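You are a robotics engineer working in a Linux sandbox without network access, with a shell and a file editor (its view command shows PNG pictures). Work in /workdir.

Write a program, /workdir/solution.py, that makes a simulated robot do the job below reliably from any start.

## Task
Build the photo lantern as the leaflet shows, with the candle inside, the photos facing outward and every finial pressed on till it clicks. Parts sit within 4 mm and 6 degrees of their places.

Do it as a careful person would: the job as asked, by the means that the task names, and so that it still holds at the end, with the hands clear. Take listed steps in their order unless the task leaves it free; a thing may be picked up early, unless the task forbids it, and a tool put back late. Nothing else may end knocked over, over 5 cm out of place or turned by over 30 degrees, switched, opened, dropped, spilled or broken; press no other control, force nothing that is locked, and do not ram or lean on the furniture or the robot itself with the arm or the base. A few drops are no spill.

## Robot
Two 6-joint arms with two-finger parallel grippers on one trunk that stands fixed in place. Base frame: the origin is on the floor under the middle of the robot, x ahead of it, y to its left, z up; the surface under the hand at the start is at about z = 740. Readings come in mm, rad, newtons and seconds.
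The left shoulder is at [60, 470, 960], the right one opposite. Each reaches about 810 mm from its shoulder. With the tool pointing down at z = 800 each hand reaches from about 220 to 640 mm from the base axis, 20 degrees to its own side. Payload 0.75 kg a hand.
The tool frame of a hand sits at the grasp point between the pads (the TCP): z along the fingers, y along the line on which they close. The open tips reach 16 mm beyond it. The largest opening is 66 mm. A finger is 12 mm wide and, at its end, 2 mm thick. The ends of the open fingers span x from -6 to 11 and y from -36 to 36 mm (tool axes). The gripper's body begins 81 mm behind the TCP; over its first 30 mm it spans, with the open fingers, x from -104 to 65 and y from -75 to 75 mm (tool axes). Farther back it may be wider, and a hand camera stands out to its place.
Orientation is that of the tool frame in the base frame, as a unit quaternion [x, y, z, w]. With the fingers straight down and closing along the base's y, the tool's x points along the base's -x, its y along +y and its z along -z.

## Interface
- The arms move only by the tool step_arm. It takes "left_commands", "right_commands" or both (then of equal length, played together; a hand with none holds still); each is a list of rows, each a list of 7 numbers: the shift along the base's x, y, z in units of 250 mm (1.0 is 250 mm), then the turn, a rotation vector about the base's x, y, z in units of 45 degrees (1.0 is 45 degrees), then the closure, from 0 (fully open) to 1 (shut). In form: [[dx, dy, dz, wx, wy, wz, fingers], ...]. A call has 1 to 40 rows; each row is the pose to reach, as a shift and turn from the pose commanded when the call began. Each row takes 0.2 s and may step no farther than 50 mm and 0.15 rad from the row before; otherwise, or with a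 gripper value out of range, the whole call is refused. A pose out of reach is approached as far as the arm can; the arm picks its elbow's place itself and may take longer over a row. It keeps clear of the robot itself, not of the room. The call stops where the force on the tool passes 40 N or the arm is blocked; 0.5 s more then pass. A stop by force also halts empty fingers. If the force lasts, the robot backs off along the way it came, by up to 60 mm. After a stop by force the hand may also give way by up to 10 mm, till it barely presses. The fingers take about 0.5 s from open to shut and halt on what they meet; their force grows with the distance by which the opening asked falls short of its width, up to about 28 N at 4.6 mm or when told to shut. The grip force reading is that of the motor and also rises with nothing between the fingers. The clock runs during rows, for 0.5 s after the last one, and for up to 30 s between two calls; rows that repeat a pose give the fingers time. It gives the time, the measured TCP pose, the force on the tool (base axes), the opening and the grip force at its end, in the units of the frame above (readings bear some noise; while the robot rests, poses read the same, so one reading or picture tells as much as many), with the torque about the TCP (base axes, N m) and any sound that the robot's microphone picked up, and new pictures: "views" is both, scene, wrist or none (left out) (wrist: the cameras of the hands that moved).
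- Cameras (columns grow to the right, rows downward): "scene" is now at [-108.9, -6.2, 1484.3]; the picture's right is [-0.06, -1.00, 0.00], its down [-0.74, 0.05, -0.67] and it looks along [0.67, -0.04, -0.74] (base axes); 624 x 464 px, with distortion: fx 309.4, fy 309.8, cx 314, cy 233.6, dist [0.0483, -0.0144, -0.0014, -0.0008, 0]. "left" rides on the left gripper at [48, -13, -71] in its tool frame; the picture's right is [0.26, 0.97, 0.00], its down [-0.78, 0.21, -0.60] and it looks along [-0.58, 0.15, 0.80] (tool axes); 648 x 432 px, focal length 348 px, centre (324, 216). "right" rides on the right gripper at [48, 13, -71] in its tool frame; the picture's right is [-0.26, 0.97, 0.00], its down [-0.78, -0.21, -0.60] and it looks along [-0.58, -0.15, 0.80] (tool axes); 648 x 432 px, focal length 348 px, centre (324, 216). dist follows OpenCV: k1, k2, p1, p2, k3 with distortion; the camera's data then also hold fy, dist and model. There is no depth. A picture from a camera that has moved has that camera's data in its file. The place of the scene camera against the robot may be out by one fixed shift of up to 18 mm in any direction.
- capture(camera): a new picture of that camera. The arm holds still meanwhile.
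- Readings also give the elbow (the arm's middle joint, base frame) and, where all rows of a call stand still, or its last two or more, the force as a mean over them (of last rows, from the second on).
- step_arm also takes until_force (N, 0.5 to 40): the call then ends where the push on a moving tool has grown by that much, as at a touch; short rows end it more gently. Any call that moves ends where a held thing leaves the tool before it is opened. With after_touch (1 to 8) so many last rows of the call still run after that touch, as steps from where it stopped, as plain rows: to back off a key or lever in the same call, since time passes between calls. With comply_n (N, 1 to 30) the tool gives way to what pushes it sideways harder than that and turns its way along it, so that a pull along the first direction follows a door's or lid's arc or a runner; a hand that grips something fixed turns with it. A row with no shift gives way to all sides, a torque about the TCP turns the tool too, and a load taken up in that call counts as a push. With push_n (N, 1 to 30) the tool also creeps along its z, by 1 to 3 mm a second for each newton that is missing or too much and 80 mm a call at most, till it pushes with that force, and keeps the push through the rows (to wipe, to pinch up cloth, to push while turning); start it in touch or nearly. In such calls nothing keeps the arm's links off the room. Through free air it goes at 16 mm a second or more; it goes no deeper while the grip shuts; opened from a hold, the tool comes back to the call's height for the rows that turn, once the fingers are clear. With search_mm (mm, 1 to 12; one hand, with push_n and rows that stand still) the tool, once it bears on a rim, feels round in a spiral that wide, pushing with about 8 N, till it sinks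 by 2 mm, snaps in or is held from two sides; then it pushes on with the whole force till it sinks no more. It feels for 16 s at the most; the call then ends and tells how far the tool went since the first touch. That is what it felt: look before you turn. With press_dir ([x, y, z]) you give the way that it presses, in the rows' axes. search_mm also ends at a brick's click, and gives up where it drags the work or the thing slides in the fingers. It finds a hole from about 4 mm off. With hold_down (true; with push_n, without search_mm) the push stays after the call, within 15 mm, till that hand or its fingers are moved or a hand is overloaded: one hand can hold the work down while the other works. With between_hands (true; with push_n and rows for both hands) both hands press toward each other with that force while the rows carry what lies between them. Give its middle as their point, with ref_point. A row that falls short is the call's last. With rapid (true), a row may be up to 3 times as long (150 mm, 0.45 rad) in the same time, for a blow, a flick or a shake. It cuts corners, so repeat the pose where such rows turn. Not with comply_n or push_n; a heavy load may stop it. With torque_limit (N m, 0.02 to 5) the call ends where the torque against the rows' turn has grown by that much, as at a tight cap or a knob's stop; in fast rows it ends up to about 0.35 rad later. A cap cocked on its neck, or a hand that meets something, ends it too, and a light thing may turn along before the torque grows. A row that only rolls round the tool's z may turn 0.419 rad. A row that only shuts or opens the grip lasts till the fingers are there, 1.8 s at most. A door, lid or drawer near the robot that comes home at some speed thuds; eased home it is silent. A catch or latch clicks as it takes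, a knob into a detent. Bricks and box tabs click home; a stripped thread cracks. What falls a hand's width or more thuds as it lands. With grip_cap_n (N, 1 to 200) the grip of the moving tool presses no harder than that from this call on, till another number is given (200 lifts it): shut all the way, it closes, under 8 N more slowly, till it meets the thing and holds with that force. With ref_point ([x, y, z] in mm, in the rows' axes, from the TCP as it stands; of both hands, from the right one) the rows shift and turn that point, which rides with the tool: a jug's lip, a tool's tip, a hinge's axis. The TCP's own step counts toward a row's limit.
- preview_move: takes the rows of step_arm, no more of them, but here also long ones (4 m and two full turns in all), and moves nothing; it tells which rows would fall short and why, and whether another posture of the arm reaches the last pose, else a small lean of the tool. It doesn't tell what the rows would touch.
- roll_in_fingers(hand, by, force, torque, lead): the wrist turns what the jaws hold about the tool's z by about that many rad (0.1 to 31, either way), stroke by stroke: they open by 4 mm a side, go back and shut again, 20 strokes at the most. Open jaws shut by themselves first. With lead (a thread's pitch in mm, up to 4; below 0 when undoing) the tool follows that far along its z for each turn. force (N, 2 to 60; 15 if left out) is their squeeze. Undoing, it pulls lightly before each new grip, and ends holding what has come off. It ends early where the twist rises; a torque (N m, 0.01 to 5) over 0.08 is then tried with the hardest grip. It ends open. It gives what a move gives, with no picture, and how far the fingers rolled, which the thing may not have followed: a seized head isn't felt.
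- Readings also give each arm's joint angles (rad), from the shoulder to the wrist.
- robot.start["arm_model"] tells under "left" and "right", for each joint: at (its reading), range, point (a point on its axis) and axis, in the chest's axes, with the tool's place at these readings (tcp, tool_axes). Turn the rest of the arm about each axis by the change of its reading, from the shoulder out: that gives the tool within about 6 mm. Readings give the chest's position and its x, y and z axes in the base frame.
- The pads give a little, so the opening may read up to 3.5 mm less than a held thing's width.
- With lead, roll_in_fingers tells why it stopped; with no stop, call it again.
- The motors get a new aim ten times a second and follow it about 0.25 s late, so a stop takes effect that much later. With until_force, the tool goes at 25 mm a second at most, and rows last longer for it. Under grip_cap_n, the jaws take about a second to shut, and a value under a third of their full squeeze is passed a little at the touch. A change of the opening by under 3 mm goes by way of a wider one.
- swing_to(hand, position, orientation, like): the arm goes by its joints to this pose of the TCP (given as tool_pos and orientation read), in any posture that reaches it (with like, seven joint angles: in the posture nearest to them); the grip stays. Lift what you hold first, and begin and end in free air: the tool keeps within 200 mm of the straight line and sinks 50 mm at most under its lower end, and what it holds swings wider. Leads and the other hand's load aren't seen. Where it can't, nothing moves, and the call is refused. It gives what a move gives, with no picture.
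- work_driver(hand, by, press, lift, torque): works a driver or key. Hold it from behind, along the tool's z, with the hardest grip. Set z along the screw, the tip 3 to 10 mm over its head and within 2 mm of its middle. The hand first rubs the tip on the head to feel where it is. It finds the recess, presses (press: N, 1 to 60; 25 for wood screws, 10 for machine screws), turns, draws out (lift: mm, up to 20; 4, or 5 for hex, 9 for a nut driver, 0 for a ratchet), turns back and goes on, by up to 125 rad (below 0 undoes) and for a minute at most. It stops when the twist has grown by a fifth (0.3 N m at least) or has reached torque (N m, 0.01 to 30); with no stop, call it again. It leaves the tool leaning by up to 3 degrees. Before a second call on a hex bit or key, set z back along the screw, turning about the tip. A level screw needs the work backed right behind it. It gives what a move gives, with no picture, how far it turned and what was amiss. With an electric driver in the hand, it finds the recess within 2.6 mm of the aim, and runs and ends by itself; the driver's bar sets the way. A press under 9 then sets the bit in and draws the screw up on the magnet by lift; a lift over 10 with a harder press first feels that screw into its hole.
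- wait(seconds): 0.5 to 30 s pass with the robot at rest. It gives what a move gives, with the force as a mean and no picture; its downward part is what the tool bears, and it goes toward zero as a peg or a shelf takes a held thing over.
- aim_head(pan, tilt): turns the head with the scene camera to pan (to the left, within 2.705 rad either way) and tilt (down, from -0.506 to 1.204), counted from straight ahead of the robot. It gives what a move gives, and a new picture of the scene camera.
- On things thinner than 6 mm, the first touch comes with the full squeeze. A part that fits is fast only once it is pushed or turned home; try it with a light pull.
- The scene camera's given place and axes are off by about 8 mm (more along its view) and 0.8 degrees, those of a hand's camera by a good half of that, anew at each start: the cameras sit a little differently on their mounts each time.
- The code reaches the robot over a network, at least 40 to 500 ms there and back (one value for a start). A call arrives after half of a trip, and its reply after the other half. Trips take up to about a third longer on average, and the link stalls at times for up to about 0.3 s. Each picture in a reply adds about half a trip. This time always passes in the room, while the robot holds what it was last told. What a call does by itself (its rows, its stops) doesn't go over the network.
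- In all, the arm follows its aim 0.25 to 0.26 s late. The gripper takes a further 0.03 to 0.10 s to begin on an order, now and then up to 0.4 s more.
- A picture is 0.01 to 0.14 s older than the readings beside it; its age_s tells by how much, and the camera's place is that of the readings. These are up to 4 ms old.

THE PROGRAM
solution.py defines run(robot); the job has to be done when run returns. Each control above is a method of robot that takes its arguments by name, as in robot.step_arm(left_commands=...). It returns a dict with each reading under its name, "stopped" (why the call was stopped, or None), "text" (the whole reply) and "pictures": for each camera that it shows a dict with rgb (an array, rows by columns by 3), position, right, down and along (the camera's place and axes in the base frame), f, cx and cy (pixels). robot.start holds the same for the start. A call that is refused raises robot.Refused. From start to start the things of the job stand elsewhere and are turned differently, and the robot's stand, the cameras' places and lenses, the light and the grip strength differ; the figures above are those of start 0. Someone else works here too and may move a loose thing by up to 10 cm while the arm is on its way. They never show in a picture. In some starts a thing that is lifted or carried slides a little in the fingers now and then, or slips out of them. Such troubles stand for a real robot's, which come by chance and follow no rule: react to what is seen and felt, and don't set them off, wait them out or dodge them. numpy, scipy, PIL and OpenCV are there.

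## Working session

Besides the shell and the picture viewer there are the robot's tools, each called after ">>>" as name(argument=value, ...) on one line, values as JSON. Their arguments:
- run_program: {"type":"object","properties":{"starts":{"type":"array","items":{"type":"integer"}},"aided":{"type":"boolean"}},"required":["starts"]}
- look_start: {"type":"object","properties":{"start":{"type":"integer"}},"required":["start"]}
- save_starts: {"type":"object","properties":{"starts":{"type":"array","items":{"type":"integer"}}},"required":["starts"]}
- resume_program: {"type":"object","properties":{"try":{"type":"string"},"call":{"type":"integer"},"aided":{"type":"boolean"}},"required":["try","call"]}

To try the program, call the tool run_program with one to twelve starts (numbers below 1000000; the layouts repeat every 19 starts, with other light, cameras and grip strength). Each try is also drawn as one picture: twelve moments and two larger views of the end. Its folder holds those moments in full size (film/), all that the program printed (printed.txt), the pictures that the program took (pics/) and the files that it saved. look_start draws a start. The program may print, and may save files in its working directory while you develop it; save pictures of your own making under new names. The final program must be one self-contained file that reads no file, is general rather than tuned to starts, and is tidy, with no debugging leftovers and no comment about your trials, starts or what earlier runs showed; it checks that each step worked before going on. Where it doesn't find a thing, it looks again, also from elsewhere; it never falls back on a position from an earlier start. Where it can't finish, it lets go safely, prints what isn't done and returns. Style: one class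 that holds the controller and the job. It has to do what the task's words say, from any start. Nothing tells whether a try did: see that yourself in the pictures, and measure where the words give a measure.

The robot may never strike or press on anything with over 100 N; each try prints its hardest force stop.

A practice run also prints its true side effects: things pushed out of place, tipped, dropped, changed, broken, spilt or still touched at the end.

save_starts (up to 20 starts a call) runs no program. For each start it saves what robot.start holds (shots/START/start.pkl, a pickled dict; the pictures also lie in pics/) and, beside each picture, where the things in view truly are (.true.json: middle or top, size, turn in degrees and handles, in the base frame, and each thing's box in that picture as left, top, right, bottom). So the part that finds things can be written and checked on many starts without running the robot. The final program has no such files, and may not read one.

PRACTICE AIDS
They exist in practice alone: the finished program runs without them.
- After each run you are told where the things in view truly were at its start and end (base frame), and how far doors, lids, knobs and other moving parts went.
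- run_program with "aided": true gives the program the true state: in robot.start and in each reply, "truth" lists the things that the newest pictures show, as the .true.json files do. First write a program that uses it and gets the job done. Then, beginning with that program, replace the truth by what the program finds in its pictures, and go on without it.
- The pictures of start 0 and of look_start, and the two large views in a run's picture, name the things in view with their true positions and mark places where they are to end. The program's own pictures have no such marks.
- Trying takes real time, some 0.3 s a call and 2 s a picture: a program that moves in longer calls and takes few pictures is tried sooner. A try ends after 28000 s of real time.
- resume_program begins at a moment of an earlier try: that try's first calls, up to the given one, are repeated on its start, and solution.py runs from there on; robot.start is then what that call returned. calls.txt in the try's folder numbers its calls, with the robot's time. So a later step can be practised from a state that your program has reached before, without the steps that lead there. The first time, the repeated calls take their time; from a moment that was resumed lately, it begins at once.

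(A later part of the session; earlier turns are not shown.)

```bash
cd /workdir && cat src/20_parts.py && cat src/30_vision.py
```

```text
# ---------------------------------------------------------------- the parts, each with its origin under its middle

TABLE = 740.0
BASE_HEIGHT, TOP_HEIGHT, KNOB_HEIGHT, RACK_HEIGHT = 23.5, 6.0, 20.0, 25.0
HOLE_DEPTH, RECESS_DEPTH, SLOT_DEPTH = 17.5, 5.0, 6.7
PLATE_RADIUS, HOLE_CIRCLE, SLOT_LENGTH = 100.0, 82.0, 65.6
SLOT_CIRCLE = HOLE_CIRCLE * np.cos(SIXTH / 2)
PILLAR_SHOULDER, PILLAR_LENGTH, PILLAR_PITCH = 118.5, 133.0, 44.0
SLIDE_WIDTH, SLIDE_THICKNESS, SLIDE_BODY, SLIDE_LENGTH = 63.8, 2.9, 113.7, 127.0
TAB_WIDTH, TAB_THICKNESS = 43.4, 7.5
CANDLE_RADIUS, CANDLE_BODY, CANDLE_LENGTH = 20.5, 48.0, 68.0
FINIAL_RADIUS, FINIAL_LENGTH = 9.0, 25.0


def lathe(profile, sides=32):
    """The corners of a convex solid of revolution, from (radius, height) pairs."""
    return np.array([r * level(2 * np.pi * k / sides) + z * UP for r, z in profile for k in range(sides)])


def block(length, width, low, high):
    return np.array(list(product((-length / 2, length / 2), (-width / 2, width / 2), (low, high))))


def plate_rims(height, hole_radius, slot_width, recess_radius=0.0):
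    """Points on the edges of a plate's upper face, each with the direction in which the face ends."""
    rims = []
    for k in range(6):
        corner, out, along = level(k * SIXTH), level((k + 0.5) * SIXTH), level((k + 2) * SIXTH)
        rims += [(out * PLATE_RADIUS * np.cos(SIXTH / 2) + along * s, out) for s in np.linspace(-46, 46, 28)]
        rims += [(corner * HOLE_CIRCLE + level(a) * hole_radius, -level(a)) for a in np.arange(12) * SIXTH / 2]
        for side in (1, -1):
            rims += [(out * (SLOT_CIRCLE + side * slot_width / 2) + along * s, -side * out)
                     for s in np.linspace(-29, 29, 12)]
            rims += [(out * (SLOT_CIRCLE + s) + along * side * SLOT_LENGTH / 2, -side * along) for s in (-0.6, 0.6)]
    if recess_radius:
        rims += [(level(a) * recess_radius, -level(a)) for a in np.arange(30) * SIXTH / 5]
    rims = np.array(rims)
    rims[:, 0, 2] = height
    return rims


def shape(colour, *solids, rims=None, symmetry=1):
    height = max(corners[:, 2].max() for corners in solids)
    return SimpleNamespace(colour=colour, solids=solids, height=height, rims=rims, symmetry=symmetry)


def brim(plate):
    """A plate as it shows from afar: wood within an outer rim."""
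    return shape("wood", *plate.solids, rims=plate.rims[(plate.rims[:, 0] * plate.rims[:, 1]).sum(1) > 86.5])


def sunk(model, depth):
    """What shows of a part that stands so deep in a hole."""
    return shape(model.colour, *(np.maximum(corners, (-np.inf, -np.inf, depth)) for corners in model.solids))


BASE = shape("pale", lathe([(PLATE_RADIUS, 0), (PLATE_RADIUS, BASE_HEIGHT)], 6),
             rims=plate_rims(BASE_HEIGHT, 6.05, 5.85, 21.35), symmetry=6)
TOP = shape("pale", lathe([(PLATE_RADIUS, 0), (PLATE_RADIUS, TOP_HEIGHT)], 6),
            lathe([(22, TOP_HEIGHT), (22, TOP_HEIGHT + KNOB_HEIGHT)], 6),
            rims=plate_rims(TOP_HEIGHT, 4.25, 4.25), symmetry=6)
PILLAR = shape("brown", lathe([(4.95, 0), (5.9, 1), (5.9, PILLAR_SHOULDER)]),
               lathe([(3.55, PILLAR_SHOULDER), (3.55, PILLAR_LENGTH - 4), (1.25, PILLAR_LENGTH)], 16), symmetry=24)
CANDLE = shape("white", lathe([(CANDLE_RADIUS, 0), (CANDLE_RADIUS, CANDLE_BODY)], 48), symmetry=24)
FINIAL = shape("gold", lathe([(FINIAL_RADIUS, 0), (FINIAL_RADIUS, 10), (8.55, 15.5), (7, 18.5), (4.5, 21.5), (1.3, FINIAL_LENGTH)], 24),
               symmetry=24)
SLIDES = {colour: shape(colour, block(SLIDE_WIDTH, SLIDE_THICKNESS, 0, SLIDE_BODY),
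                        block(TAB_WIDTH, TAB_THICKNESS, SLIDE_BODY, SLIDE_LENGTH))
          for colour in ("blue", "orange", "green")}
ANY_SLIDE = shape("card", *SLIDES["blue"].solids)
PILLAR_RACK = shape("rack", block(260, 55, 0, RACK_HEIGHT))
SLIDE_RACK = shape("rack", block(270, 124, 0, RACK_HEIGHT))
PILLAR_PLACES = [shift((k - 2.5) * PILLAR_PITCH, 0, 6) for k in range(6)]
SLIDE_PLACES = [shift(x, y, 6) for y in (-38, 38) for x in (-90, 0, 90)]
LEAFLET = shape("white", *(np.array([(168 * t, y, 260 * t) for t in (k / 8, (k + 1) / 8) for y in (-215, 215)])
                           for k in range(8)))
PILLAR_SEATS = [shift(level(k * SIXTH) * HOLE_CIRCLE + (BASE_HEIGHT - HOLE_DEPTH) * UP) for k in range(6)]
CANDLE_SEAT = shift(0, 0, BASE_HEIGHT - RECESS_DEPTH)
TOP_SEAT = shift(0, 0, BASE_HEIGHT - HOLE_DEPTH + PILLAR_SHOULDER)
FINIAL_SEATS = [TOP_SEAT @ shift(level(k * SIXTH) * HOLE_CIRCLE + TOP_HEIGHT * UP) for k in range(6)]
SLIDE_SEATS = [TOP_SEAT @ turn_z((k + 2) * SIXTH) @ shift(0, -SLOT_CIRCLE, TOP_HEIGHT - SLIDE_BODY) for k in range(6)]
LANTERN = lathe([(PLATE_RADIUS + 10, 0), (PLATE_RADIUS + 10, 165)])
SLIDE_ORDER = ("blue", "orange", "green") * 2


# ---------------------------------------------------------------- the hand, in its tool frame

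FINGER_SECTIONS = ((16.3, (-1.6, 8.0), (0.0, 2.5)), (-40.0, (-21.8, 18.7), (5.5, 29.0)))
PAD_MIDDLE = 2.5


def finger(opening, side, depths=(16.3, -55.0), steps=2):
    """Points on one finger, in sections across it."""
    (z0, *tip), (z1, *root) = FINGER_SECTIONS
    points = []
    for z in depths:
        xs, ys = np.array(tip) + (np.array(root) - tip) * (max(z, -60) - z0) / (z1 - z0)
        points += [(x, side * (y + opening / 2), z) for x in np.linspace(*xs, steps) for y in np.linspace(*ys, steps)]
    return np.array(points)


def filled(xs, ys, zs, step=7.0):
    """Points on the faces of a box."""
    points = np.array(list(product(*(np.linspace(a, b, int((b - a) / step) + 2) for a, b in (xs, ys, zs)))))
    return points[((points == points.min(0)) | (points == points.max(0))).any(1)]


def hand_points(hand, opening):
    """Points on the fingers, the camera and the body of a hand; all but the fingers with room to spare."""
    camera_y = -15 * SIDE[hand]
    return np.concatenate([finger(opening, side, np.r_[16.3:-30:-4, -36:-80:-8], 4) for side in (1, -1)]
                          + [filled((40, 70), (camera_y - 15, camera_y + 15), (-95, -64)),
                             filled((-24, 24), (-79, 79), (-111, -77), 9),
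                             filled((-108, -50), (-26, 26), (-135, -96), 9),
                             lathe([(50, z) for z in np.arange(-120, -260, -12)], 30)])


# ---------------------------------------------------------------- seeing

MAT_TINT = np.array([-0.39, 0.0, -0.20])
RED, BLUE, LIGHT, WARM = (1, 0, 0), (0, 1, 0), (0, 0, 1), (1, 0.3, 0)
COLOURS = {  # ramps (measure, its value for "not at all", its value for "fully"), all of which must hold
    "mat": [(RED, -0.15, -0.28), (BLUE, -0.45, -0.33), (BLUE, 0.1, -0.03)],
    "wood": [(RED, 0.0, 0.07), (RED, 0.3, 0.21), (BLUE, -0.1, -0.19), (BLUE, -0.62, -0.5), (LIGHT, 0.1, 0.45)],
    "pale": [(LIGHT, 0.0, 0.6)],
    "rack": [(RED, 0.12, 0.2), (RED, 0.45, 0.35), (BLUE, -0.66, -0.54), (LIGHT, -0.6, -0.3), (LIGHT, 0.65, 0.4)],
    "brown": [(RED, 0.02, 0.24), (BLUE, -0.8, -0.62), (LIGHT, 0.6, -0.5)],
    "white": [(RED, -0.16, -0.05), (RED, 0.13, 0.06), (BLUE, -0.33, -0.22), (BLUE, 0.1, 0.03), (LIGHT, 0.0, 0.5)],
    "gold": [(RED, -0.1, 0.08), (WARM, 0.2, 0.08), (BLUE, -0.42, -0.75)],
    "blue": [(RED, -0.1, -0.3), (BLUE, 0.05, 0.35)],
    "orange": [(RED, 0.25, 0.42), (BLUE, -0.42, -0.65)],
    "green": [(RED, -0.25, -0.42), (BLUE, -0.28, -0.5)],
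}


def given_pose(picture):
    pose = shift(picture["position"])
    axes = np.stack([picture["right"], picture["down"], picture["along"]], 1)
    pose[:3, :3] = Rotation.from_matrix(axes).as_matrix()
    return pose


def make_view(picture, pose=None):
    """A picture made ready for measuring: free of distortion and with its colours told against the mat's."""
    rgb = np.asarray(picture["rgb"], np.float32)
    f, centre = picture["f"], np.array([picture["cx"], picture["cy"]], float) - 0.5
    if picture.get("dist") is not None:
        given = np.array([[f, 0, centre[0]], [0, picture.get("fy", f), centre[1]], [0, 0, 1]])
        square = np.array([[f, 0, centre[0]], [0, f, centre[1]], [0, 0, 1]])
        rgb = cv2.undistort(rgb, given, np.asarray(picture["dist"], float), None, square)
    pose = given_pose(picture) if pose is None else pose
    logs = np.log(cv2.GaussianBlur(rgb, (0, 0), 0.6) + 2)
    mat = (2 * logs[..., 1] - logs[..., 0] - logs[..., 2] > 0.35) & (logs[..., 1] > logs[..., 0] + 0.15) & (rgb[..., 1] > 30)
    logs -= np.median(logs[mat], 0) if mat.sum() > 3000 else np.log(95) + MAT_TINT
    logs += MAT_TINT.astype(np.float32)
    return SimpleNamespace(rgb=rgb, linear=255 * (rgb / 255) ** 2.2, f=f, centre=centre, pose=pose, maps={},
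                           hidden=np.zeros(rgb.shape[:2], np.uint8),
                           red=logs[..., 0] - logs[..., 1], blue=logs[..., 2] - logs[..., 1], light=logs[..., 1])


def likeness(view, colour):
    """How much each pixel looks like a colour, from 0 to 1."""
    if colour == "card":
        return np.maximum.reduce([likeness(view, name) for name in SLIDES])
    if colour not in view.maps:
        result = np.ones(view.light.shape, np.float32)
        for (to_red, to_blue, to_light), none, full in COLOURS[colour]:
            value = to_red * view.red + to_blue * view.blue + to_light * view.light
            result = np.minimum(result, np.clip((value - none) / (full - none), 0, 1))
        view.maps[colour] = result.astype(np.float32)
    return view.maps[colour]


def project(view, points):
    local = carry(inverse(view.pose), points)
    return local[..., :2] / np.maximum(local[..., 2:], 1.0) * view.f + view.centre


def on_plane(view, pixels, height):
    """The points at a height that show in these pixels."""
    pixels = np.asarray(pixels, float)
    rays = np.concatenate([(pixels - view.centre) / view.f, np.ones_like(pixels[..., :1])], -1) @ view.pose[:3, :3].T
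    return place(view.pose) + rays * ((height - view.pose[2, 3]) / np.minimum(rays[..., 2:], -1e-3))


def sample(image, pixels, outside=np.nan):
    flat = np.asarray(pixels, np.float32).reshape(-1, 2)
    padded = np.resize(flat, (-(-len(flat) // 1024), 1024, 2))
    values = cv2.remap(image, padded, None, cv2.INTER_LINEAR, borderValue=(outside,) * 4)
    return values.reshape((-1,) + image.shape[2:])[:len(flat)].reshape(np.shape(pixels)[:-1] + image.shape[2:])


def cover(view, solids, margin=2):
    """The pixels that the hand's own fingers or these convex solids hide."""
    mask = view.hidden.copy()
    for corners in solids:
        corners = corners[carry(inverse(view.pose), corners)[:, 2] > 5]
        if len(corners) > 2:
            hull = cv2.convexHull(np.round(np.clip(project(view, corners), -5e3, 5e3)).astype(np.int32))
            cv2.fillConvexPoly(mask, hull, 1)
    return cv2.dilate(mask, np.ones((2 * margin + 1,) * 2, np.uint8))


def solids_of(model, pose):
    return [carry(pose, corners) for corners in model.solids]


def outline(view, model, pose):
    """Points of a part (in its own frame) that lie on edges in the picture, and the outward normals there."""
    if model.rims is not None:
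        points, out = model.rims[:, 0], model.rims[:, 1]
        here = project(view, carry(pose, points))
        along = project(view, carry(pose, points + 0.1 * np.cross(out, UP))) - here
        normals = along[:, ::-1] * [1, -1] / (np.linalg.norm(along, axis=1, keepdims=True) + 1e-9)
        return points, normals * np.sign(((project(view, carry(pose, points + 0.1 * out)) - here) * normals).sum(1))[:, None]
    pixels = [project(view, corners).astype(np.float32) for corners in solids_of(model, pose)]
    hulls = [cv2.convexHull(p, returnPoints=False)[:, 0] for p in pixels]
    points, normals = [], []
    for k, (corners, hull) in enumerate(zip(model.solids, hulls)):
        start, end = pixels[k][hull], pixels[k][np.roll(hull, -1)]
        lengths = np.linalg.norm(end - start, axis=1) + 1e-9
        ends = np.cumsum(lengths)
        count = int(np.clip(ends[-1] / 3, 16, 220))
        stations = (np.arange(count) + 0.5) / count * ends[-1]
        edge = np.searchsorted(ends, stations)
        share = 1 - (ends[edge] - stations) / lengths[edge]
        depth = np.maximum(carry(inverse(view.pose) @ pose, corners)[:, 2], 1.0)
        near, far = hull[edge], np.roll(hull, -1)[edge]
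        at = start[edge] + share[:, None] * (end - start)[edge]
        share = share * depth[near] / (share * depth[near] + (1 - share) * depth[far])
        normal = ((end - start) / lengths[:, None])[edge][:, ::-1] * [1, -1]
        normal *= np.sign(((at - pixels[k].mean(0)) * normal).sum(1))[:, None]
        free = np.ones(count, bool)
        for other in set(range(len(hulls))) - {k}:
            free &= [cv2.pointPolygonTest(pixels[other][hulls[other]], tuple(map(float, p)), True) < -1.5 for p in at]
        points.append((corners[near] + share[:, None] * (corners[far] - corners[near]))[free])
        normals.append(normal[free])
    return np.concatenate(points), np.concatenate(normals)


def find_edges(view, model, pixels, normals, reach):
    """How far along each normal the part ends, and whether it does so there. Only a far edge is told by colour."""
    offsets = np.arange(-reach - 2.5, reach + 2.6, 0.5)
    spots = pixels[:, None] + normals[:, None] * offsets[:, None]
    like = sample(view.light * 1.6 if model.rims is not None else likeness(view, model.colour), spots)
    slope, linear = (np.linalg.norm(rgb[:, 2:] - rgb[:, :-2], axis=2) for rgb in (sample(view.rgb, spots), sample(view.linear, spots)))
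    slope, linear = (np.nan_to_num(s + np.roll(s, 1, 1) / 2 + np.roll(s, -1, 1) / 2) / 2 for s in (slope, linear))
    n = len(offsets) - 10
    drop = np.clip(sum(like[:, k:k + n] - like[:, 10 - k:10 - k + n] for k in (1, 2, 3)) / 3, 0, 1)
    drop = np.nan_to_num(drop + (0 if model.rims is not None else 0.1 if reach > 3 else 0.5))
    score = drop * np.sqrt(slope[:, 4:-4]) * np.exp(-0.5 * (offsets[5:-5] / (reach + 1)) ** 2)
    rows, best = np.arange(len(pixels)), score.argmax(1)
    peak = best + 4 + np.stack([linear[rows, best + 4 + k] for k in range(-3, 4)], 1).argmax(1) - 3
    a, b, c = linear[rows, peak - 1], linear[rows, peak], linear[rows, peak + 1]
    found = offsets[peak + 1] + 0.5 * np.clip(0.5 * (a - c) / np.minimum(a - 2 * b + c, -1e-6), -1, 1)
    return found, (drop[rows, best] > 0.2) & (slope[rows, peak] > 3)


def spread(shifts, turns, axes=None, lever=(0, 0, 0)):
    """A pose's covariance from its doubt along and about three axes that meet a lever's length before its origin."""
    frame = np.kron(np.eye(2), np.eye(3) if axes is None else axes[:3, :3])
    frame[:3, 3:] = np.cross(frame[3:, 3:].T, lever).T
    return frame @ np.diag(np.r_[np.broadcast_to(shifts, 3), np.broadcast_to(turns, 3) * DEG] ** 2) @ frame.T


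def fit(view, model, guess, doubt, hidden=None, start=None, reaches=(8, 5, 3, 2, 1.5, 1.5)):
    """Moves a part's edges onto those in the picture, weighed against a guess and its covariance."""
    pose, prior = (guess if start is None else start), np.linalg.inv(doubt)
    hidden = cover(view, []) if hidden is None else hidden
    result = SimpleNamespace(pose=pose, doubt=doubt, share=0.0, count=0, seen=0)
    for reach in reaches:
        points, normals = outline(view, model, pose)
        pixels = project(view, carry(pose, points))
        shown = (sample(hidden, pixels, 1) == 0) & (sample(hidden, pixels + 3 * normals, 1) == 0)
        if shown.sum() < 8:
            return result
        points, normals, pixels = points[shown], normals[shown], pixels[shown]
        offsets, good = find_edges(view, model, pixels, normals, reach)
        targets = pixels + normals * offsets[:, None]
        scale = max(0.45, reach / 4)
        for _ in range(4):
            world = carry(pose, points)
            local = carry(inverse(view.pose), world)
            misses = ((targets - project(view, world)) * normals).sum(1)
            slopes = np.c_[normals, -(normals * local[:, :2]).sum(1) / local[:, 2]] * (view.f / local[:, 2:]) @ view.pose[:3, :3].T
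            jacobian = np.c_[slopes, np.cross(world - place(pose), slopes)]
            weights = good / (1 + (misses / scale) ** 2) ** 2 / scale ** 2 * min(1.0, 80 / len(points))
            information = jacobian.T @ (jacobian * weights[:, None]) + prior
            pose = nudged(pose, np.linalg.solve(information, jacobian.T @ (weights * misses) + prior @ gap(pose, guess)))
        agree = good & (np.abs(misses) < 1.0)
        result = SimpleNamespace(pose=pose, doubt=np.linalg.inv(information), share=agree.mean(), count=int(agree.sum()),
                                 seen=len(points), pixels=targets, agree=agree, misses=misses, points=points)
    return result


def fit_all(views, model, guess, doubt, start=None):
    """Fits a part in one view after another, each time building on what the ones before have shown."""
    shares = []
    for view in views:
        found = fit(view, model, guess, doubt, None, start)
        guess, doubt = found.pose, found.doubt + doubt / 40
        shares.append(found.share)
    found.share = min(shares)
    return found


def poses_around(pose, span, step, turns=(0.0,), lifts=(0.0,)):
    """Poses on a level grid round a pose, each also turned about the upright and lifted."""
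    line = np.arange(-np.floor(span / step), np.floor(span / step) + 1) * step
    spots = np.array([(x, y, z) for x in line for y in line for z in lifts if np.hypot(x, y) <= span + 1e-6])
    return poses_at(place(pose) + spots, [turn_z(angle) @ pose for angle in turns])


def poses_at(spots, attitudes):
    poses = np.tile(np.array(attitudes), (len(spots), 1, 1))
    poses[:, :3, 3] = np.repeat(spots, len(attitudes), axis=0)
    return poses


def match(view, group, poses, hidden=None, depth=2.5):
    """Scores poses of a group of (model, pose in the group) by the colours just in and outside their outlines."""
    hidden = cover(view, []) if hidden is None else hidden
    usual, scores = poses[len(poses) // 2], np.zeros(len(poses))
    for model, local in group:
        points, normals = outline(view, model, usual @ local)
        keep = slice(None, None, max(1, len(points) * len(group) // (100 if len(poses) > 3000 else 250)))
        world, normals = carry(usual @ local, points[keep]), normals[keep]
        across = normals @ view.pose[:3, :2].T * carry(inverse(view.pose), world)[:, 2:] * depth / view.f
        like = cv2.GaussianBlur(likeness(view, model.colour), (0, 0), depth / 2)
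        like[hidden > 0] = np.nan
        inner, outer = (sample(like, project(view, carry(inverse(usual), world + side * across)
                                             @ poses[:, :3, :3].transpose(0, 2, 1) + poses[:, None, :3, 3]))
                        for side in (-1, 1))
        scores += np.nan_to_num(inner - outer).mean(1) / len(group)
    return scores


def contrast(view, model, pose, below):
    """How sharply the picture changes all along the part of an outline that lies below a height on the model."""
    points, normals = outline(view, model, pose)
    pixels, normals = project(view, carry(pose, points[points[:, 2] < below])), normals[points[:, 2] < below]
    steps = np.linalg.norm(sample(view.rgb, pixels + 1.2 * normals) - sample(view.rgb, pixels - 1.2 * normals), axis=1)
    return np.log(np.nan_to_num(steps) + 2).mean()


def best_match(view, group, poses, hidden=None, depth=2.5):
    scores = match(view, group, poses, hidden, depth)
    return poses[scores.argmax()], scores.max()


def alone(model):
    return [(model, np.eye(4))]


def mat_outline(view):
    """The corners of the mat on the table."""
    mask = cv2.morphologyEx((likeness(view, "mat") > 0.5).astype(np.uint8), cv2.MORPH_OPEN, np.ones((3, 3)))
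    _, labels, stats, _ = cv2.connectedComponentsWithStats(mask)
    rows, columns = np.nonzero(labels == 1 + stats[1:, cv2.CC_STAT_AREA].argmax())
    return on_plane(view, cv2.convexHull(np.c_[columns, rows].astype(np.int32))[:, 0], TABLE)


def footprint(points):
    return cv2.convexHull(points[:, :2].astype(np.float32))[:, 0]


def inside(corners, point):
    """How far a point lies inside a level polygon; below 0 outside."""
    return cv2.pointPolygonTest(corners[:, :2].astype(np.float32), (float(point[0]), float(point[1])), True)


def candidates(view, mat, group, turns, count, spacing, hidden=None):
    """The best poses, with their scores, of a group that stands somewhere on the mat."""
    model, local = group[0]
    spots = np.array([(x, y, TABLE) for x in np.arange(mat[:, 0].min(), 850, 7.0) for y in np.arange(-750, 750, 7.0)])
    like = cv2.dilate(likeness(view, model.colour), np.ones((7 if len(group) == 1 else 25,) * 2))
    middle = local[2, 3] + model.solids[0][:, 2].mean()
    spots = spots[sample(like, project(view, spots + middle * UP), 0) > 0.5]
    spots = [spot for spot in spots if inside(mat, spot) > 0]
    if not spots:
        return []
    poses = poses_at(spots, [turn_z(angle) for angle in turns])
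    scores, found = match(view, group, poses, hidden, 1.2), []
    while len(found) < count + 1 and scores.max() > 0:
        top = poses[scores.argmax()]
        spins = np.linspace(-4, 4, 9) * DEG if len(turns) > 1 else (0.0,)
        found.append(best_match(view, group, poses_around(top, 8, 2, spins), hidden, 1.2))
        scores[np.linalg.norm(poses[:, :3, 3] - place(top), axis=1) < spacing] = 0
    return sorted(found, key=lambda entry: -entry[1])[:count]


def find_plate(view, model, guess, doubt, hidden=None):
    """Fits a plate whose place is known to within a covariance: from the guess, or from where its looks match best."""
    sigma = np.sqrt(np.diag(doubt))
    found = fit(view, model, guess, doubt, hidden, None, (6, 4, 2, 1.5, 1.5))
    turns = np.linspace(-1, 1, 7) * min(3 * sigma[5], 27 * DEG)
    for lift in (None, 0.0, 15.0, -15.0, 30.0, -30.0)[:1 if sigma[0] <= 3 else 2 if sigma[2] <= 5 else 6]:
        if found.share > 0.8 and found.count > 12 * sigma[0]:
            break
        if lift is None:
            poses = poses_around(guess, min(4 * sigma[0], 14), 2, np.arange(-9, 10, 1.5) * DEG)
            start, reaches = best_match(view, alone(model), poses, hidden, 4)[0], (6, 4, 2, 1.5, 1.5)
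        else:
            start = best_match(view, alone(brim(model)), poses_around(guess, 3 * sigma[0], 6, turns, [lift]), hidden, 7)[0]
            poses = poses_around(start, 6, 2, np.arange(-6, 7, 1.5) * DEG)
            start, reaches = best_match(view, alone(brim(model)), poses, hidden, 4)[0], (16, 12, 8, 5, 3, 2, 1.5, 1.5)
        found = max(found, fit(view, model, guess, doubt, hidden, start, reaches), key=lambda found: found.share * found.count)
    return found


def is_sure(found):
    """Whether enough of a plate's edges agree with a fit to fix its place."""
    return found.share > 0.65 and found.count >= (12 if found.share > 0.85 else 20) and np.linalg.eigvalsh(found.doubt[:2, :2]).max() < 2.0


def is_thick(view, pose):
    """How little mat shows where the near side of a plate as thick as the base would be."""
    side = carry(pose, lathe([(PLATE_RADIUS, 7)], 6))
    side = np.concatenate([side * t + np.roll(side, 1, 0) * (1 - t) for t in (0.25, 0.5, 0.75)])
    near = np.argsort(np.linalg.norm(side - place(view.pose), axis=1))[:6]
    return 1 - np.nanmean(sample(likeness(view, "mat"), project(view, side[near])))


# ---------------------------------------------------------------- how the arms truly stand

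# An arm's errors: six joint offsets, a shift of its foot, and a shift and a turn of its camera.
ERROR_SPREAD = np.r_[np.array([1.2, 0.5, 0.5, 3.0, 3.0, 3.0]) * DEG, 6, 6, 6, 4, 4, 4, np.full(3, 0.45 * DEG)]
MOUNTS = {hand: camera_mount(hand) for hand in SIDE}


def true_tool(hand, joints, errors):
    return shift(errors[6:9]) @ forward(hand, joints + errors[:6])


def true_mount(hand, errors):
    return nudged(MOUNTS[hand], errors[9:])


def calibrate(sightings, errors):
    """The errors of both arms that explain sightings of level plates; those of one spot show the same pose."""
    spots = list(dict.fromkeys(s.spot for s in sightings))
    firsts = [next(s for s in sightings if s.spot == spot) for spot in spots]
    seen = [true_tool(s.hand, s.joints, errors[s.hand]) @ true_mount(s.hand, errors[s.hand]) @ s.plate for s in firsts]
    whiten = [np.linalg.cholesky(np.linalg.inv(s.doubt + spread([0.15, 0.15, 0.2], 0.07))).T for s in sightings]

    def unpack(x):
        return dict(zip(SIDE, x[:30].reshape(2, 15) * ERROR_SPREAD))

    def misfit(x):
        trial, rows = unpack(x), [x[:30]]
        mounts = {hand: true_mount(hand, trial[hand]) for hand in SIDE}
        for s, weight in zip(sightings, whiten):
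            at = x[30 + 3 * spots.index(s.spot):][:3]
            plate = true_tool(s.hand, s.joints, trial[s.hand]) @ mounts[s.hand] @ s.plate
            rows.append(weight @ np.r_[place(plate) - (at[0], at[1], s.height), -plate[1, 2], plate[0, 2],
                                       wrap(yaw(plate) - at[2] * DEG, SIXTH)])
        return np.concatenate(rows)

    start = np.concatenate([errors[hand] / ERROR_SPREAD for hand in SIDE] + [(*p[:2, 3], yaw(p) / DEG) for p in seen])
    solved = least_squares(misfit, start, loss="soft_l1", f_scale=2.0, max_nfev=25)
    return unpack(solved.x), solved.fun[30:].reshape(-1, 6)


def tool_of(arm, joints=None):
    """Where an arm's tool truly is."""
    return true_tool(arm.name, arm.joints if joints is None else joints, arm.errors)


def joints_for(arm, pose):
    return backward(arm.name, shift(-arm.errors[6:9]) @ pose) - arm.errors[:6]


def reachable(arm, joints):
    """Whether the joints are within their ranges and the wrist is off the robot's body."""
    wrist = carry(forward(arm.name, joints), (0, 0, -WRIST))
    return (joints > JOINT_LOW).all() and (joints < JOINT_HIGH).all() and (wrist[0] > 215 or wrist[2] > 1040)


def straight(arm, start, goal, pace=25.0):
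    """The joint angles along a straight line between two poses, pulled in where it leaves the reach."""
    step = gap(start, goal)
    count = int(np.ceil(max(np.linalg.norm(step[:3]) / pace, np.linalg.norm(step[3:]) / pace * 330, 1e-3)))
    path = []
    for share in np.arange(count + 1) / count:
        pose = nudged(start, step * share)
        while (joints := joints_for(arm, pose))[2] < 0.38:
            pose = shift(-2 * level(joints[0])) @ pose
        joints[4] = np.clip(joints[4], 0.1, JOINT_HIGH[4])
        path.append(joints)
    return path


def paced(arm, path):
    """A path cut into rows that are short enough, ending slowly so that the joints stop where they should."""
    rows = [path[0]]
    for start, end in zip(path, path[1:]):
        step = gap(forward(arm.name, start), forward(arm.name, end))
        count = int(np.ceil(max(np.linalg.norm(step[:3]) / 26, np.linalg.norm(step[3:]) / 0.08, np.abs(end - start).max() / 0.08)))
        rows += [start + (end - start) * k / count for k in range(1, count + 1)]
    last, before = rows[-1], rows[max(len(rows) - 2, 0)]
    return rows[1:-1] + [last + (before - last) * share for share in (0.4, 0.2, 0.08, 0.02, 0.0)]


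# ---------------------------------------------------------------- keeping clear

CELL, GROUND_CORNER, GROUND_SIZE = 2.0, np.array([100.0, -900.0]), (900, 450)


def height_map(solids, margin):
    """The height of the highest solid within a margin of each spot on the table."""
    heights = np.full(GROUND_SIZE, TABLE, np.float32)
    for corners in sorted(solids, key=lambda corners: corners[:, 2].max()):
        cells = np.round((corners[:, :2] - GROUND_CORNER) / CELL).astype(np.int32)
        cv2.fillConvexPoly(heights, cv2.convexHull(cells), float(corners[:, 2].max()))
    return cv2.dilate(heights, cv2.getStructuringElement(cv2.MORPH_ELLIPSE, (2 * int(margin / CELL) + 1,) * 2))


def headroom(heights, points):
    """How far the lowest of some points is above a height map."""
    x, y = np.clip(np.round((points[:, :2] - GROUND_CORNER) / CELL).astype(int), 0, np.array(GROUND_SIZE[::-1]) - 1).T
    return (points[:, 2] - heights[y, x]).min()


def bulk(model):
    """Points on a cylinder round a part."""
    corners = np.concatenate(model.solids)
    radius = np.hypot(corners[:, 0], corners[:, 1]).max()
    return lathe([(radius * 0.4, 0), (radius * 0.7, 0), (radius, 0), (radius, corners[:, 2].max())], 24)
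```

```bash
cd /workdir && cat src/10_geometry.py src/90_main.py; cat tmp/rp.py; cat tmp/ed1.py; cat tmp/t89.py; cat dev/trace.py
```

```text
"""Builds the photo lantern: pillars, candle, top, photo slides and finials, in the leaflet's order.

Lengths are in mm and angles in rad. A pose is a 4 x 4 matrix in the robot's base frame.
"""
from itertools import product
from types import SimpleNamespace

import cv2
import numpy as np
from scipy.optimize import least_squares
from scipy.spatial.transform import Rotation

DEG = np.pi / 180
SIXTH = np.pi / 3
UP = np.array([0.0, 0.0, 1.0])


# ---------------------------------------------------------------- poses

def shift(x, y=None, z=0.0):
    pose = np.eye(4)
    pose[:3, 3] = x if y is None else (x, y, z)
    return pose


def turn(vector):
    pose = np.eye(4)
    pose[:3, :3] = cv2.Rodrigues(np.asarray(vector, float))[0]
    return pose


def turn_y(angle):
    c, s = np.cos(angle), np.sin(angle)
    return np.array([[c, 0, s, 0], [0, 1, 0, 0], [-s, 0, c, 0], [0, 0, 0, 1.0]])


def turn_z(angle):
    c, s = np.cos(angle), np.sin(angle)
    return np.array([[c, -s, 0, 0], [s, c, 0, 0], [0, 0, 1, 0], [0, 0, 0, 1.0]])


def inverse(pose):
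    back = np.eye(4)
    back[:3, :3] = pose[:3, :3].T
    back[:3, 3] = -pose[:3, :3].T @ pose[:3, 3]
    return back


def carry(pose, points):
    return np.asarray(points, float) @ pose[:3, :3].T + pose[:3, 3]


def place(pose):
    return pose[:3, 3].copy()


def yaw(pose):
    return np.arctan2(pose[1, 0], pose[0, 0])


def lean(pose):
    return np.arccos(np.clip(pose[2, 2], -1, 1))


def nudged(pose, step):
    """The pose shifted by step[:3] and turned about its own origin by step[3:], in base axes."""
    moved = turn(step[3:]) @ pose
    moved[:3, 3] = pose[:3, 3] + step[:3]
    return moved


def gap(start, goal):
    """The step that nudges start into goal."""
    spin = Rotation.from_matrix(goal[:3, :3] @ start[:3, :3].T).as_rotvec()
    return np.r_[goal[:3, 3] - start[:3, 3], spin]


def raised(pose, height):
    return shift(0, 0, height) @ pose


def levelled(pose, height=None):
    return shift(*pose[:2, 3], pose[2, 3] if height is None else height) @ turn_z(yaw(pose))


def wrap(angle, period=2 * np.pi):
    return (angle + period / 2) % period - period / 2


def level(angle):
    return np.array([np.cos(angle), np.sin(angle), 0.0])


def apart(a, b):
    """The horizontal distance between two points."""
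    return np.hypot(a[0] - b[0], a[1] - b[1])


def pointing(point, heading, tilt, roll=0.0):
    """A tool pose whose fingers point down and, by tilt, toward heading; its camera trails."""
    return shift(point) @ turn_z(heading) @ turn_y(np.pi - tilt) @ turn_z(roll)


# ---------------------------------------------------------------- the arms

SIDE = {"left": 1, "right": -1}
UPPER_ARM, FOREARM, WRIST = np.hypot(60, 300), 300.0, 200.0
ELBOW_SET = np.arctan2(60, 300)
JOINT_LOW = np.array([-2.0, -1.5, 0.45, -2.9, 0.22, -2.9])
JOINT_HIGH = np.array([2.0, 1.22, 2.85, 2.9, 2.15, 2.9])
JOINT_STIFFNESS = np.array([75e3, 265e3, 227e3, 78e3, 37e3, 10.4e3])  # N mm / rad
OPENING = 66.0


def shoulder(hand):
    return np.array([60.0, 470.0 * SIDE[hand], 960.0])


def bearing(hand, point):
    return np.arctan2(point[1] - shoulder(hand)[1], point[0] - shoulder(hand)[0])


def forward(hand, q):
    """The tool's pose for six joint angles."""
    return (shift(shoulder(hand)) @ turn_z(q[0]) @ turn_y(q[1]) @ shift(60, 0, 300) @ turn_y(q[2])
            @ shift(0, 0, FOREARM) @ turn_z(q[3]) @ turn_y(q[4]) @ turn_z(q[5]) @ shift(0, 0, WRIST))


def backward(hand, pose):
    """The joint angles, elbow up, that come nearest to a tool pose."""
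    wrist = pose[:3, 3] - WRIST * pose[:3, 2] - shoulder(hand)
    bend = np.arccos(np.clip((wrist @ wrist - UPPER_ARM ** 2 - FOREARM ** 2) / (2 * UPPER_ARM * FOREARM), -1, 1))
    rise = (np.arctan2(np.hypot(wrist[0], wrist[1]), wrist[2])
            - np.arctan2(FOREARM * np.sin(bend), UPPER_ARM + FOREARM * np.cos(bend)))
    waist = np.arctan2(wrist[1], wrist[0])
    m = (turn_z(waist) @ turn_y(rise + bend))[:3, :3].T @ pose[:3, :3]
    return np.array([waist, rise - ELBOW_SET, bend + ELBOW_SET, np.arctan2(m[1, 2], m[0, 2]),
                     np.arccos(np.clip(m[2, 2], -1, 1)), np.arctan2(m[2, 1], -m[2, 0])])


def sag(q):
    """By how much each joint's order must lead it: to bear the arm's weight, and to overcome its friction."""
    upper, fore = UPPER_ARM * np.sin(q[1] + ELBOW_SET) / FOREARM, np.sin(q[1] + q[2])
    ahead, aside, _ = (turn_y(q[1] + q[2]) @ turn_z(q[3]) @ turn_y(q[4]))[:3, 2]
    weight = [0, -15.5 * upper - 12.2 * fore - 3.7 * ahead, -9.2 * fore, 7.3 * aside, -10 * ahead, 0]
    friction = [5.0, max(4.0, 10.7 + 9.2 * (upper + fore - 1.5)), 6.2, 0.6, 0.4, 5.6]
    return np.array(weight) / 1000, np.array(friction) / 1000


def slopes(hand, q, point):
    """How a point of the tool moves with each joint."""
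    here = carry(forward(hand, q), point)
    return np.stack([carry(forward(hand, q + 1e-4 * axis), point) - here for axis in np.eye(6)], 1) / 1e-4


def strain(hand, q, point, force):
    """By how much each joint's order must lead it for a point of the tool to push with a force."""
    return force @ slopes(hand, q, point) / JOINT_STIFFNESS


def camera_mount(hand):
    """The pose that a hand's camera is meant to have in the tool frame."""
    s = SIDE[hand]
    axes = np.array([[0.2559 * s, 0.9667, 0], [-0.7756, 0.2053 * s, -0.5969], [-0.577, 0.1528 * s, 0.8023]]).T
    mount = shift(48.05, -12.75 * s, -70.8)
    mount[:3, :3] = Rotation.from_matrix(axes).as_matrix()
    return mount


def run(robot):
    LanternBuilder(robot).build()
# replay helpers: exec this; gives S (namespace of current solution+trace), Run(name)
import pickle,glob,sys,io,os,json,time
os.chdir('/workdir/tmp')
src=''.join(open(f).read() for f in sorted(glob.glob('/workdir/src/*.py')))
exec(src)
tr=open('/workdir/dev/trace.py').read()
exec(tr[tr.index('def _consts'):tr.index('def _state')])
_ld=open('/workdir/tmp/load.py').read()
exec(_ld[_ld.index('def draw'):_ld.index('RUNS=')]); exec(_ld[_ld.index('def crop'):])
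os.chdir('/workdir')
np.set_printoptions(linewidth=220,suppress=True,precision=2)
def gd(x): return x*np.r_[1,1,1,[1/DEG]*3]
def reading(o,h):
    T=shift(o[h+'_tool_pos']); T[:3,:3]=Rotation.from_quat(o[h+'_orientation']).as_matrix(); return T
class Run:
    def __init__(s,name):
        s.name=name; s.d=pickle.load(open(f'/workdir/runs/{name}/rec.pkl','rb')); s.rec=s.d['rec']
        fs=sorted((f for f in glob.glob(f'/workdir/runs/{name}/pics/*.png')),key=lambda f:int(os.path.basename(f).split('_')[0]))
        s.files=[f for f in fs if not os.path.basename(f).startswith('000_')]
        s.caps=[i for i,r in enumerate(s.rec) if r['name']=='capture']
    def picture(s,i):
        r=s.rec[i]; cam=r['k']['camera']; f=s.files[r['pic']-1]; assert cam in f,(f,cam)
        return dict(r['cams'][cam],rgb=cv2.imread(f)[...,::-1].copy())
    def builder(s,i=None,state=None):
        b=LanternBuilder.__new__(LanternBuilder); vars(b).update(_U(io.BytesIO(state or s.rec[i]['state'])).load())
        b.robot=SimpleNamespace(capture=lambda camera:dict(pictures={camera:s.picture(i)})); return b
    def view(s,i):
        b=s.builder(i); arm=b.left if s.rec[i]['k']['camera']=='left' else b.right
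        return b,arm,b.snap(arm)
def runs(n): return [Run(os.path.basename(f)) for f in sorted(glob.glob(f'/workdir/runs/{n}_*')) if os.path.exists(f+'/rec.pkl')]
import re
def sub(f,a,b,n=1):
    p='/workdir/src/'+f+'.py'; s=open(p).read(); assert s.count(a)>=1,(f,a); assert n!=1 or s.count(a)==1,(f,a,s.count(a)); open(p,'w').write(s.replace(a,b))
def setdef(f,name,new,indent='    '):
    p='/workdir/src/'+f+'.py'; s=open(p).read()
    m=re.search(r'^%sdef %s\(.*?(?=\n\n+(?:%s)?(?:def |# -|[A-Zc@])|\Z)'%(indent,name,indent),s,re.S|re.M)
    # the body ends where a line of the same or less indent follows
    lines=s[m.start():].split('\n'); k=1
    while k<len(lines) and (not lines[k].strip() or lines[k].startswith(indent+' ')): k+=1
    while not lines[k-1].strip(): k-=1
    old='\n'.join(lines[:k]); open(p,'w').write(s.replace(old,new.strip('\n')) if new.strip() else s.replace(old+'\n\n',''))
exec(open('/workdir/tmp/rp.py').read())
allr=[]
for R in runs('018')+runs('019'):
    out=[]
    for i,r in enumerate(R.rec):
        if 'turn_lantern' in r['stack'] and 'relax' in r['stack'] and 'take_hold' not in r['stack']:
            k=i
            while 'set_fingers' not in R.rec[k]['stack']: k-=1
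            z=[R.rec[j]['o']['left_tool_pos'][2] for j in (k,i-1,i,i+1)]
            d=np.array(z[1:])-z[0]; out.append('%.0f/%.0f/%.0f'%tuple(d)); allr.append(d)
    print(R.name[-2:],' '.join(out))
print(np.mean(allr,0),np.std(allr,0))


# ---- development hooks
import sys, io, pickle, time, traceback, os
np.set_printoptions(linewidth=200, suppress=True, precision=1)
_D = SimpleNamespace(n=0, pics=0, calls=0, view=None, im=None, b=None, t0=time.time(), f=open('trace.txt', 'w'), rec=[], marks={}, note='')
def _log(*a, show=False):
    print('[%d/%d]' % (_D.calls, _D.pics), *a, file=_D.f, flush=True)
    if show: print('[%d/%d]' % (_D.calls, _D.pics), *a)
def _g(x): return x * np.r_[1, 1, 1, [1 / DEG] * 3]
def _flush():
    if _D.im is not None:
        im = _D.im if _D.im.shape[0] != 432 else _D.im[::-1, ::-1].copy()
        cv2.putText(im, '%d %s' % (_D.n, _D.note), (4, 16), 0, .5, (0, 255, 255), 1); cv2.imwrite('v%03d.jpg' % _D.n, im, [1, 88]); _D.im = None
_mv = make_view
def make_view(p, pose=None):
    _flush(); v = _mv(p, pose); _D.n = _D.pics; _D.view = v; _D.im = np.clip(v.rgb[..., ::-1], 0, 255).astype(np.uint8).copy(); _D.note = ''; return v
_fit = fit
def fit(view, model, guess, doubt, *a, **k):
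    r = _fit(view, model, guess, doubt, *a, **k); _D.last = r
    if view is _D.view and _D.im is not None and hasattr(r, 'pixels'):
        for u, ok in zip(r.pixels, r.agree): cv2.circle(_D.im, (int(round(u[0])), int(round(u[1]))), 0 if ok else 1, (0, 255, 0) if ok else (0, 0, 255), -1)
        _D.note += ' %s %.2f' % (model.colour, r.share)
    _log('   fit', model.colour, 'share %.2f n %d' % (r.share, r.count), _g(gap(guess, r.pose)), 'at', place(r.pose))
    return r
_cal = calibrate
def calibrate(s, e):
    r = _cal(s, e); _log('   cal max res %.1f' % np.abs(r[1]).max()); return r
def _consts():
    c = {n: v for n, v in globals().items() if n.isupper() and not n.startswith('_') and isinstance(v, (SimpleNamespace, np.ndarray))}
    for n, v in list(globals().items()):
        if n.isupper() and isinstance(v, (list, dict)): c.update({(n, k): x for k, x in (v.items() if isinstance(v, dict) else enumerate(v)) if isinstance(x, (SimpleNamespace, np.ndarray))})
    return c
class _P(pickle.Pickler):
    ids = {id(v): n for n, v in _consts().items()}
    def persistent_id(s, o): return repr(s.ids[id(o)]) if id(o) in s.ids else None
class _U(pickle.Unpickler):
    def persistent_load(s, n): return _consts()[eval(n)]
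def _state():
    f = io.BytesIO(); _P(f).dump({k: v for k, v in vars(_D.b).items() if k not in ('robot', 'reply')}); return f.getvalue()
class _R:
    def __init__(s, r): s.r = r; s.start = r.start; s.Refused = r.Refused
    def __getattr__(s, name):
        def f(**k):
            rec = dict(name=name, k=k, stack=[fr.name for fr in traceback.extract_stack()[-22:-1] if fr.name != 'g'])
            if _D.b is not None:
                rec['aim'] = [a.aim.copy() for a in _D.b.arms]
                if name == 'capture': rec['state'] = _state()
            _D.calls += 1; o = getattr(s.r, name)(**k)
            if name in ('capture', 'aim_head'): _D.pics += 1
            rec['pic'] = _D.pics; rec['o'] = {a: b for a, b in o.items() if a != 'pictures'}; _D.rec.append(rec)
            rec['cams'] = {c: {a: b for a, b in p.items() if a != 'rgb'} for c, p in (o.get('pictures') or {}).items()}
            odd = {k: v for k, v in o.items() if k not in s.start and k not in ('taken', 'truth') and 'joints allow' not in k and 'mean force' not in k}
            if o['stopped'] or odd: _log('!!', name, o['stopped'], odd)
            return o
        return f
def _wrap(name, show=False, after=None):
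    f = getattr(LanternBuilder, name)
    def g(self, *a, **k):
        d = lambda x: getattr(x, 'name', None) or (place(x) if getattr(x, 'shape', 0) == (4, 4) else x if isinstance(x, (int, float)) or getattr(x, 'shape', 0) == (3,) else '.')
        if not after: _log(name, *map(d, a), show=show)
        r = f(self, *a, **k)
        if after: _log(name, *map(d, a), '->', *after(self, r, *a), show=show)
        return r
    g.__name__ = name; setattr(LanternBuilder, name, g)
_miss = lambda s, r, arm, goal, *a: (_g(gap(tool_of(arm), goal)), 'F', np.array(s.reply[arm.name + '_contact_force']))
for _n in ('glide', 'travel', 'align'): _wrap(_n, after=_miss)
_wrap('land', after=lambda s, r, arm, p, goal, *a: (carry(inverse(_D.mouth), r) * (-1, -1, 1), 'miss', turn_z(-yaw(tool_of(arm)))[:3, :3] @ (r - goal) * (-1, -1, 1),))
_ff = LanternBuilder.feel_for
def _feel(self, arm, point, mouth, *a):
    _D.mouth = mouth; return _ff(self, arm, point, mouth, *a)
LanternBuilder.feel_for = _feel
_wrap('descend', after=lambda s, r, arm, *a: (carry(inverse(_D.mouth), r) * (-1, -1, 1), 'q3 %.2f' % arm.joints[2]))
_dr = LanternBuilder.drive
def _drive(self, arm, path, force=None):
    _dr(self, arm, path, force)
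    if force is not None and force[2] < -2: _log('press', -force[2], _g(gap(tool_of(arm), tool_of(arm, path[-1]))), 'F', np.array(self.reply[arm.name + '_contact_force']))
LanternBuilder.drive = _drive
_wrap('note_seat', after=lambda s, r, part, pose, home: (_g(gap(np.eye(4), inverse(s.base.pose @ part.goal) @ pose)),))
_wrap('lower_slide', after=lambda s, r, arm: (_g(gap(np.eye(4), inverse(s.base.pose @ arm.held.goal) @ arm.held.pose)), 'short %.1f' % s.shortfall(arm)))
_sh = LanternBuilder.see_held
def _see(self, arm, *views):
    p = arm.held; g = p.grasp.copy(); r = _sh(self, arm, *views)
    _log('see_held', arm.name, p.name, len(views), r, 'change', _g(gap(np.eye(4), inverse(g) @ p.grasp)), 'reach', p.grip.reach); return r
LanternBuilder.see_held = _see
_wrap('work_way', after=lambda s, r, *a: (r[0], r[4], r[-1], [round(apart(shoulder(h), r[-1])) for h in SIDE]))
_att = LanternBuilder.attempt
def _attempt(self, step, *a):
    _D.marks[_D.calls] = _state(); _log('STEP', step.__name__, 'clock', getattr(self, 'reply', {}).get('clock'), 'real %.0f' % (time.time() - _D.t0))
    def g(*a):
        try: step(*a)
        except Exception as e:
            _log('TROUBLE', repr(e), [f.name for f in traceback.extract_tb(e.__traceback__) if f.name != 'g'])
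            if not isinstance(e, RuntimeError): _log(traceback.format_exc())
            raise
    return _att(self, g, *a)
LanternBuilder.attempt = _attempt
_wrap('set_fingers', after=lambda s, r, arm, *a: (arm.opening,))
for _n in ('feel_for', 'find', 'see_foot'): _wrap(_n, after=lambda s, r, *a: (r,))
_wrap('push_home', after=lambda s, r, arm, goal, *a: (arm.held.clicked, arm.held.pose[2, 3] - goal[2, 3], s.snapped))
_wrap('inspect', after=lambda s, r, arm, part: (s.is_home(part), _g(gap(s.base.pose @ part.goal, _D.last.pose)), _D.last.pose[2, 3] - (s.base.pose @ part.goal)[2, 3]))
_wrap('plan', after=lambda s, r, *a: (r and (r.arm.name, round(r.cost, 2), 'tilt %.0f' % ((np.pi - lean(r.tool)) / DEG), joints_for(r.arm, r.tool), r.end is not None and joints_for(r.arm, r.end)),))
_wrap('survey', after=lambda s, r: ([(p.name, p.model.colour, None if p.pose is None else place(p.pose)[:2].round().tolist()) for p in s.parts if p not in s.pillars],))
for _n in [n for n in vars(LanternBuilder) if n.startswith(('set_', 'put_', 'slide_', 'bring_', 'turn_', 'learn', 'locate', 'pick', 'let_go', 'check', 'thread', 'take_', 'search', 'make_sure', 'drop_', 'guide_', 'fasten_', 'stir', 'recover')) and n != 'set_fingers']: _wrap(_n)
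def run(robot):
    b = _D.b = LanternBuilder(_R(robot))
    if '_RESUME' in globals():
        import base64, zlib; vars(b).update(_U(io.BytesIO(zlib.decompress(base64.b64decode(_RESUME)))).load()); _D.calls = _CALL
    try: b.build()
    except Exception:
        _log(traceback.format_exc()); _log(traceback.format_exc(limit=-1), show=True)
    _flush(); pickle.dump(dict(rec=_D.rec, marks=_D.marks, end=_state(), start={a: b for a, b in robot.start.items() if a != 'pictures'}), open('rec.pkl', 'wb'))
    _log('end real %.0f s, clock %s' % (time.time() - _D.t0, b.reply['clock']), show=True)
```

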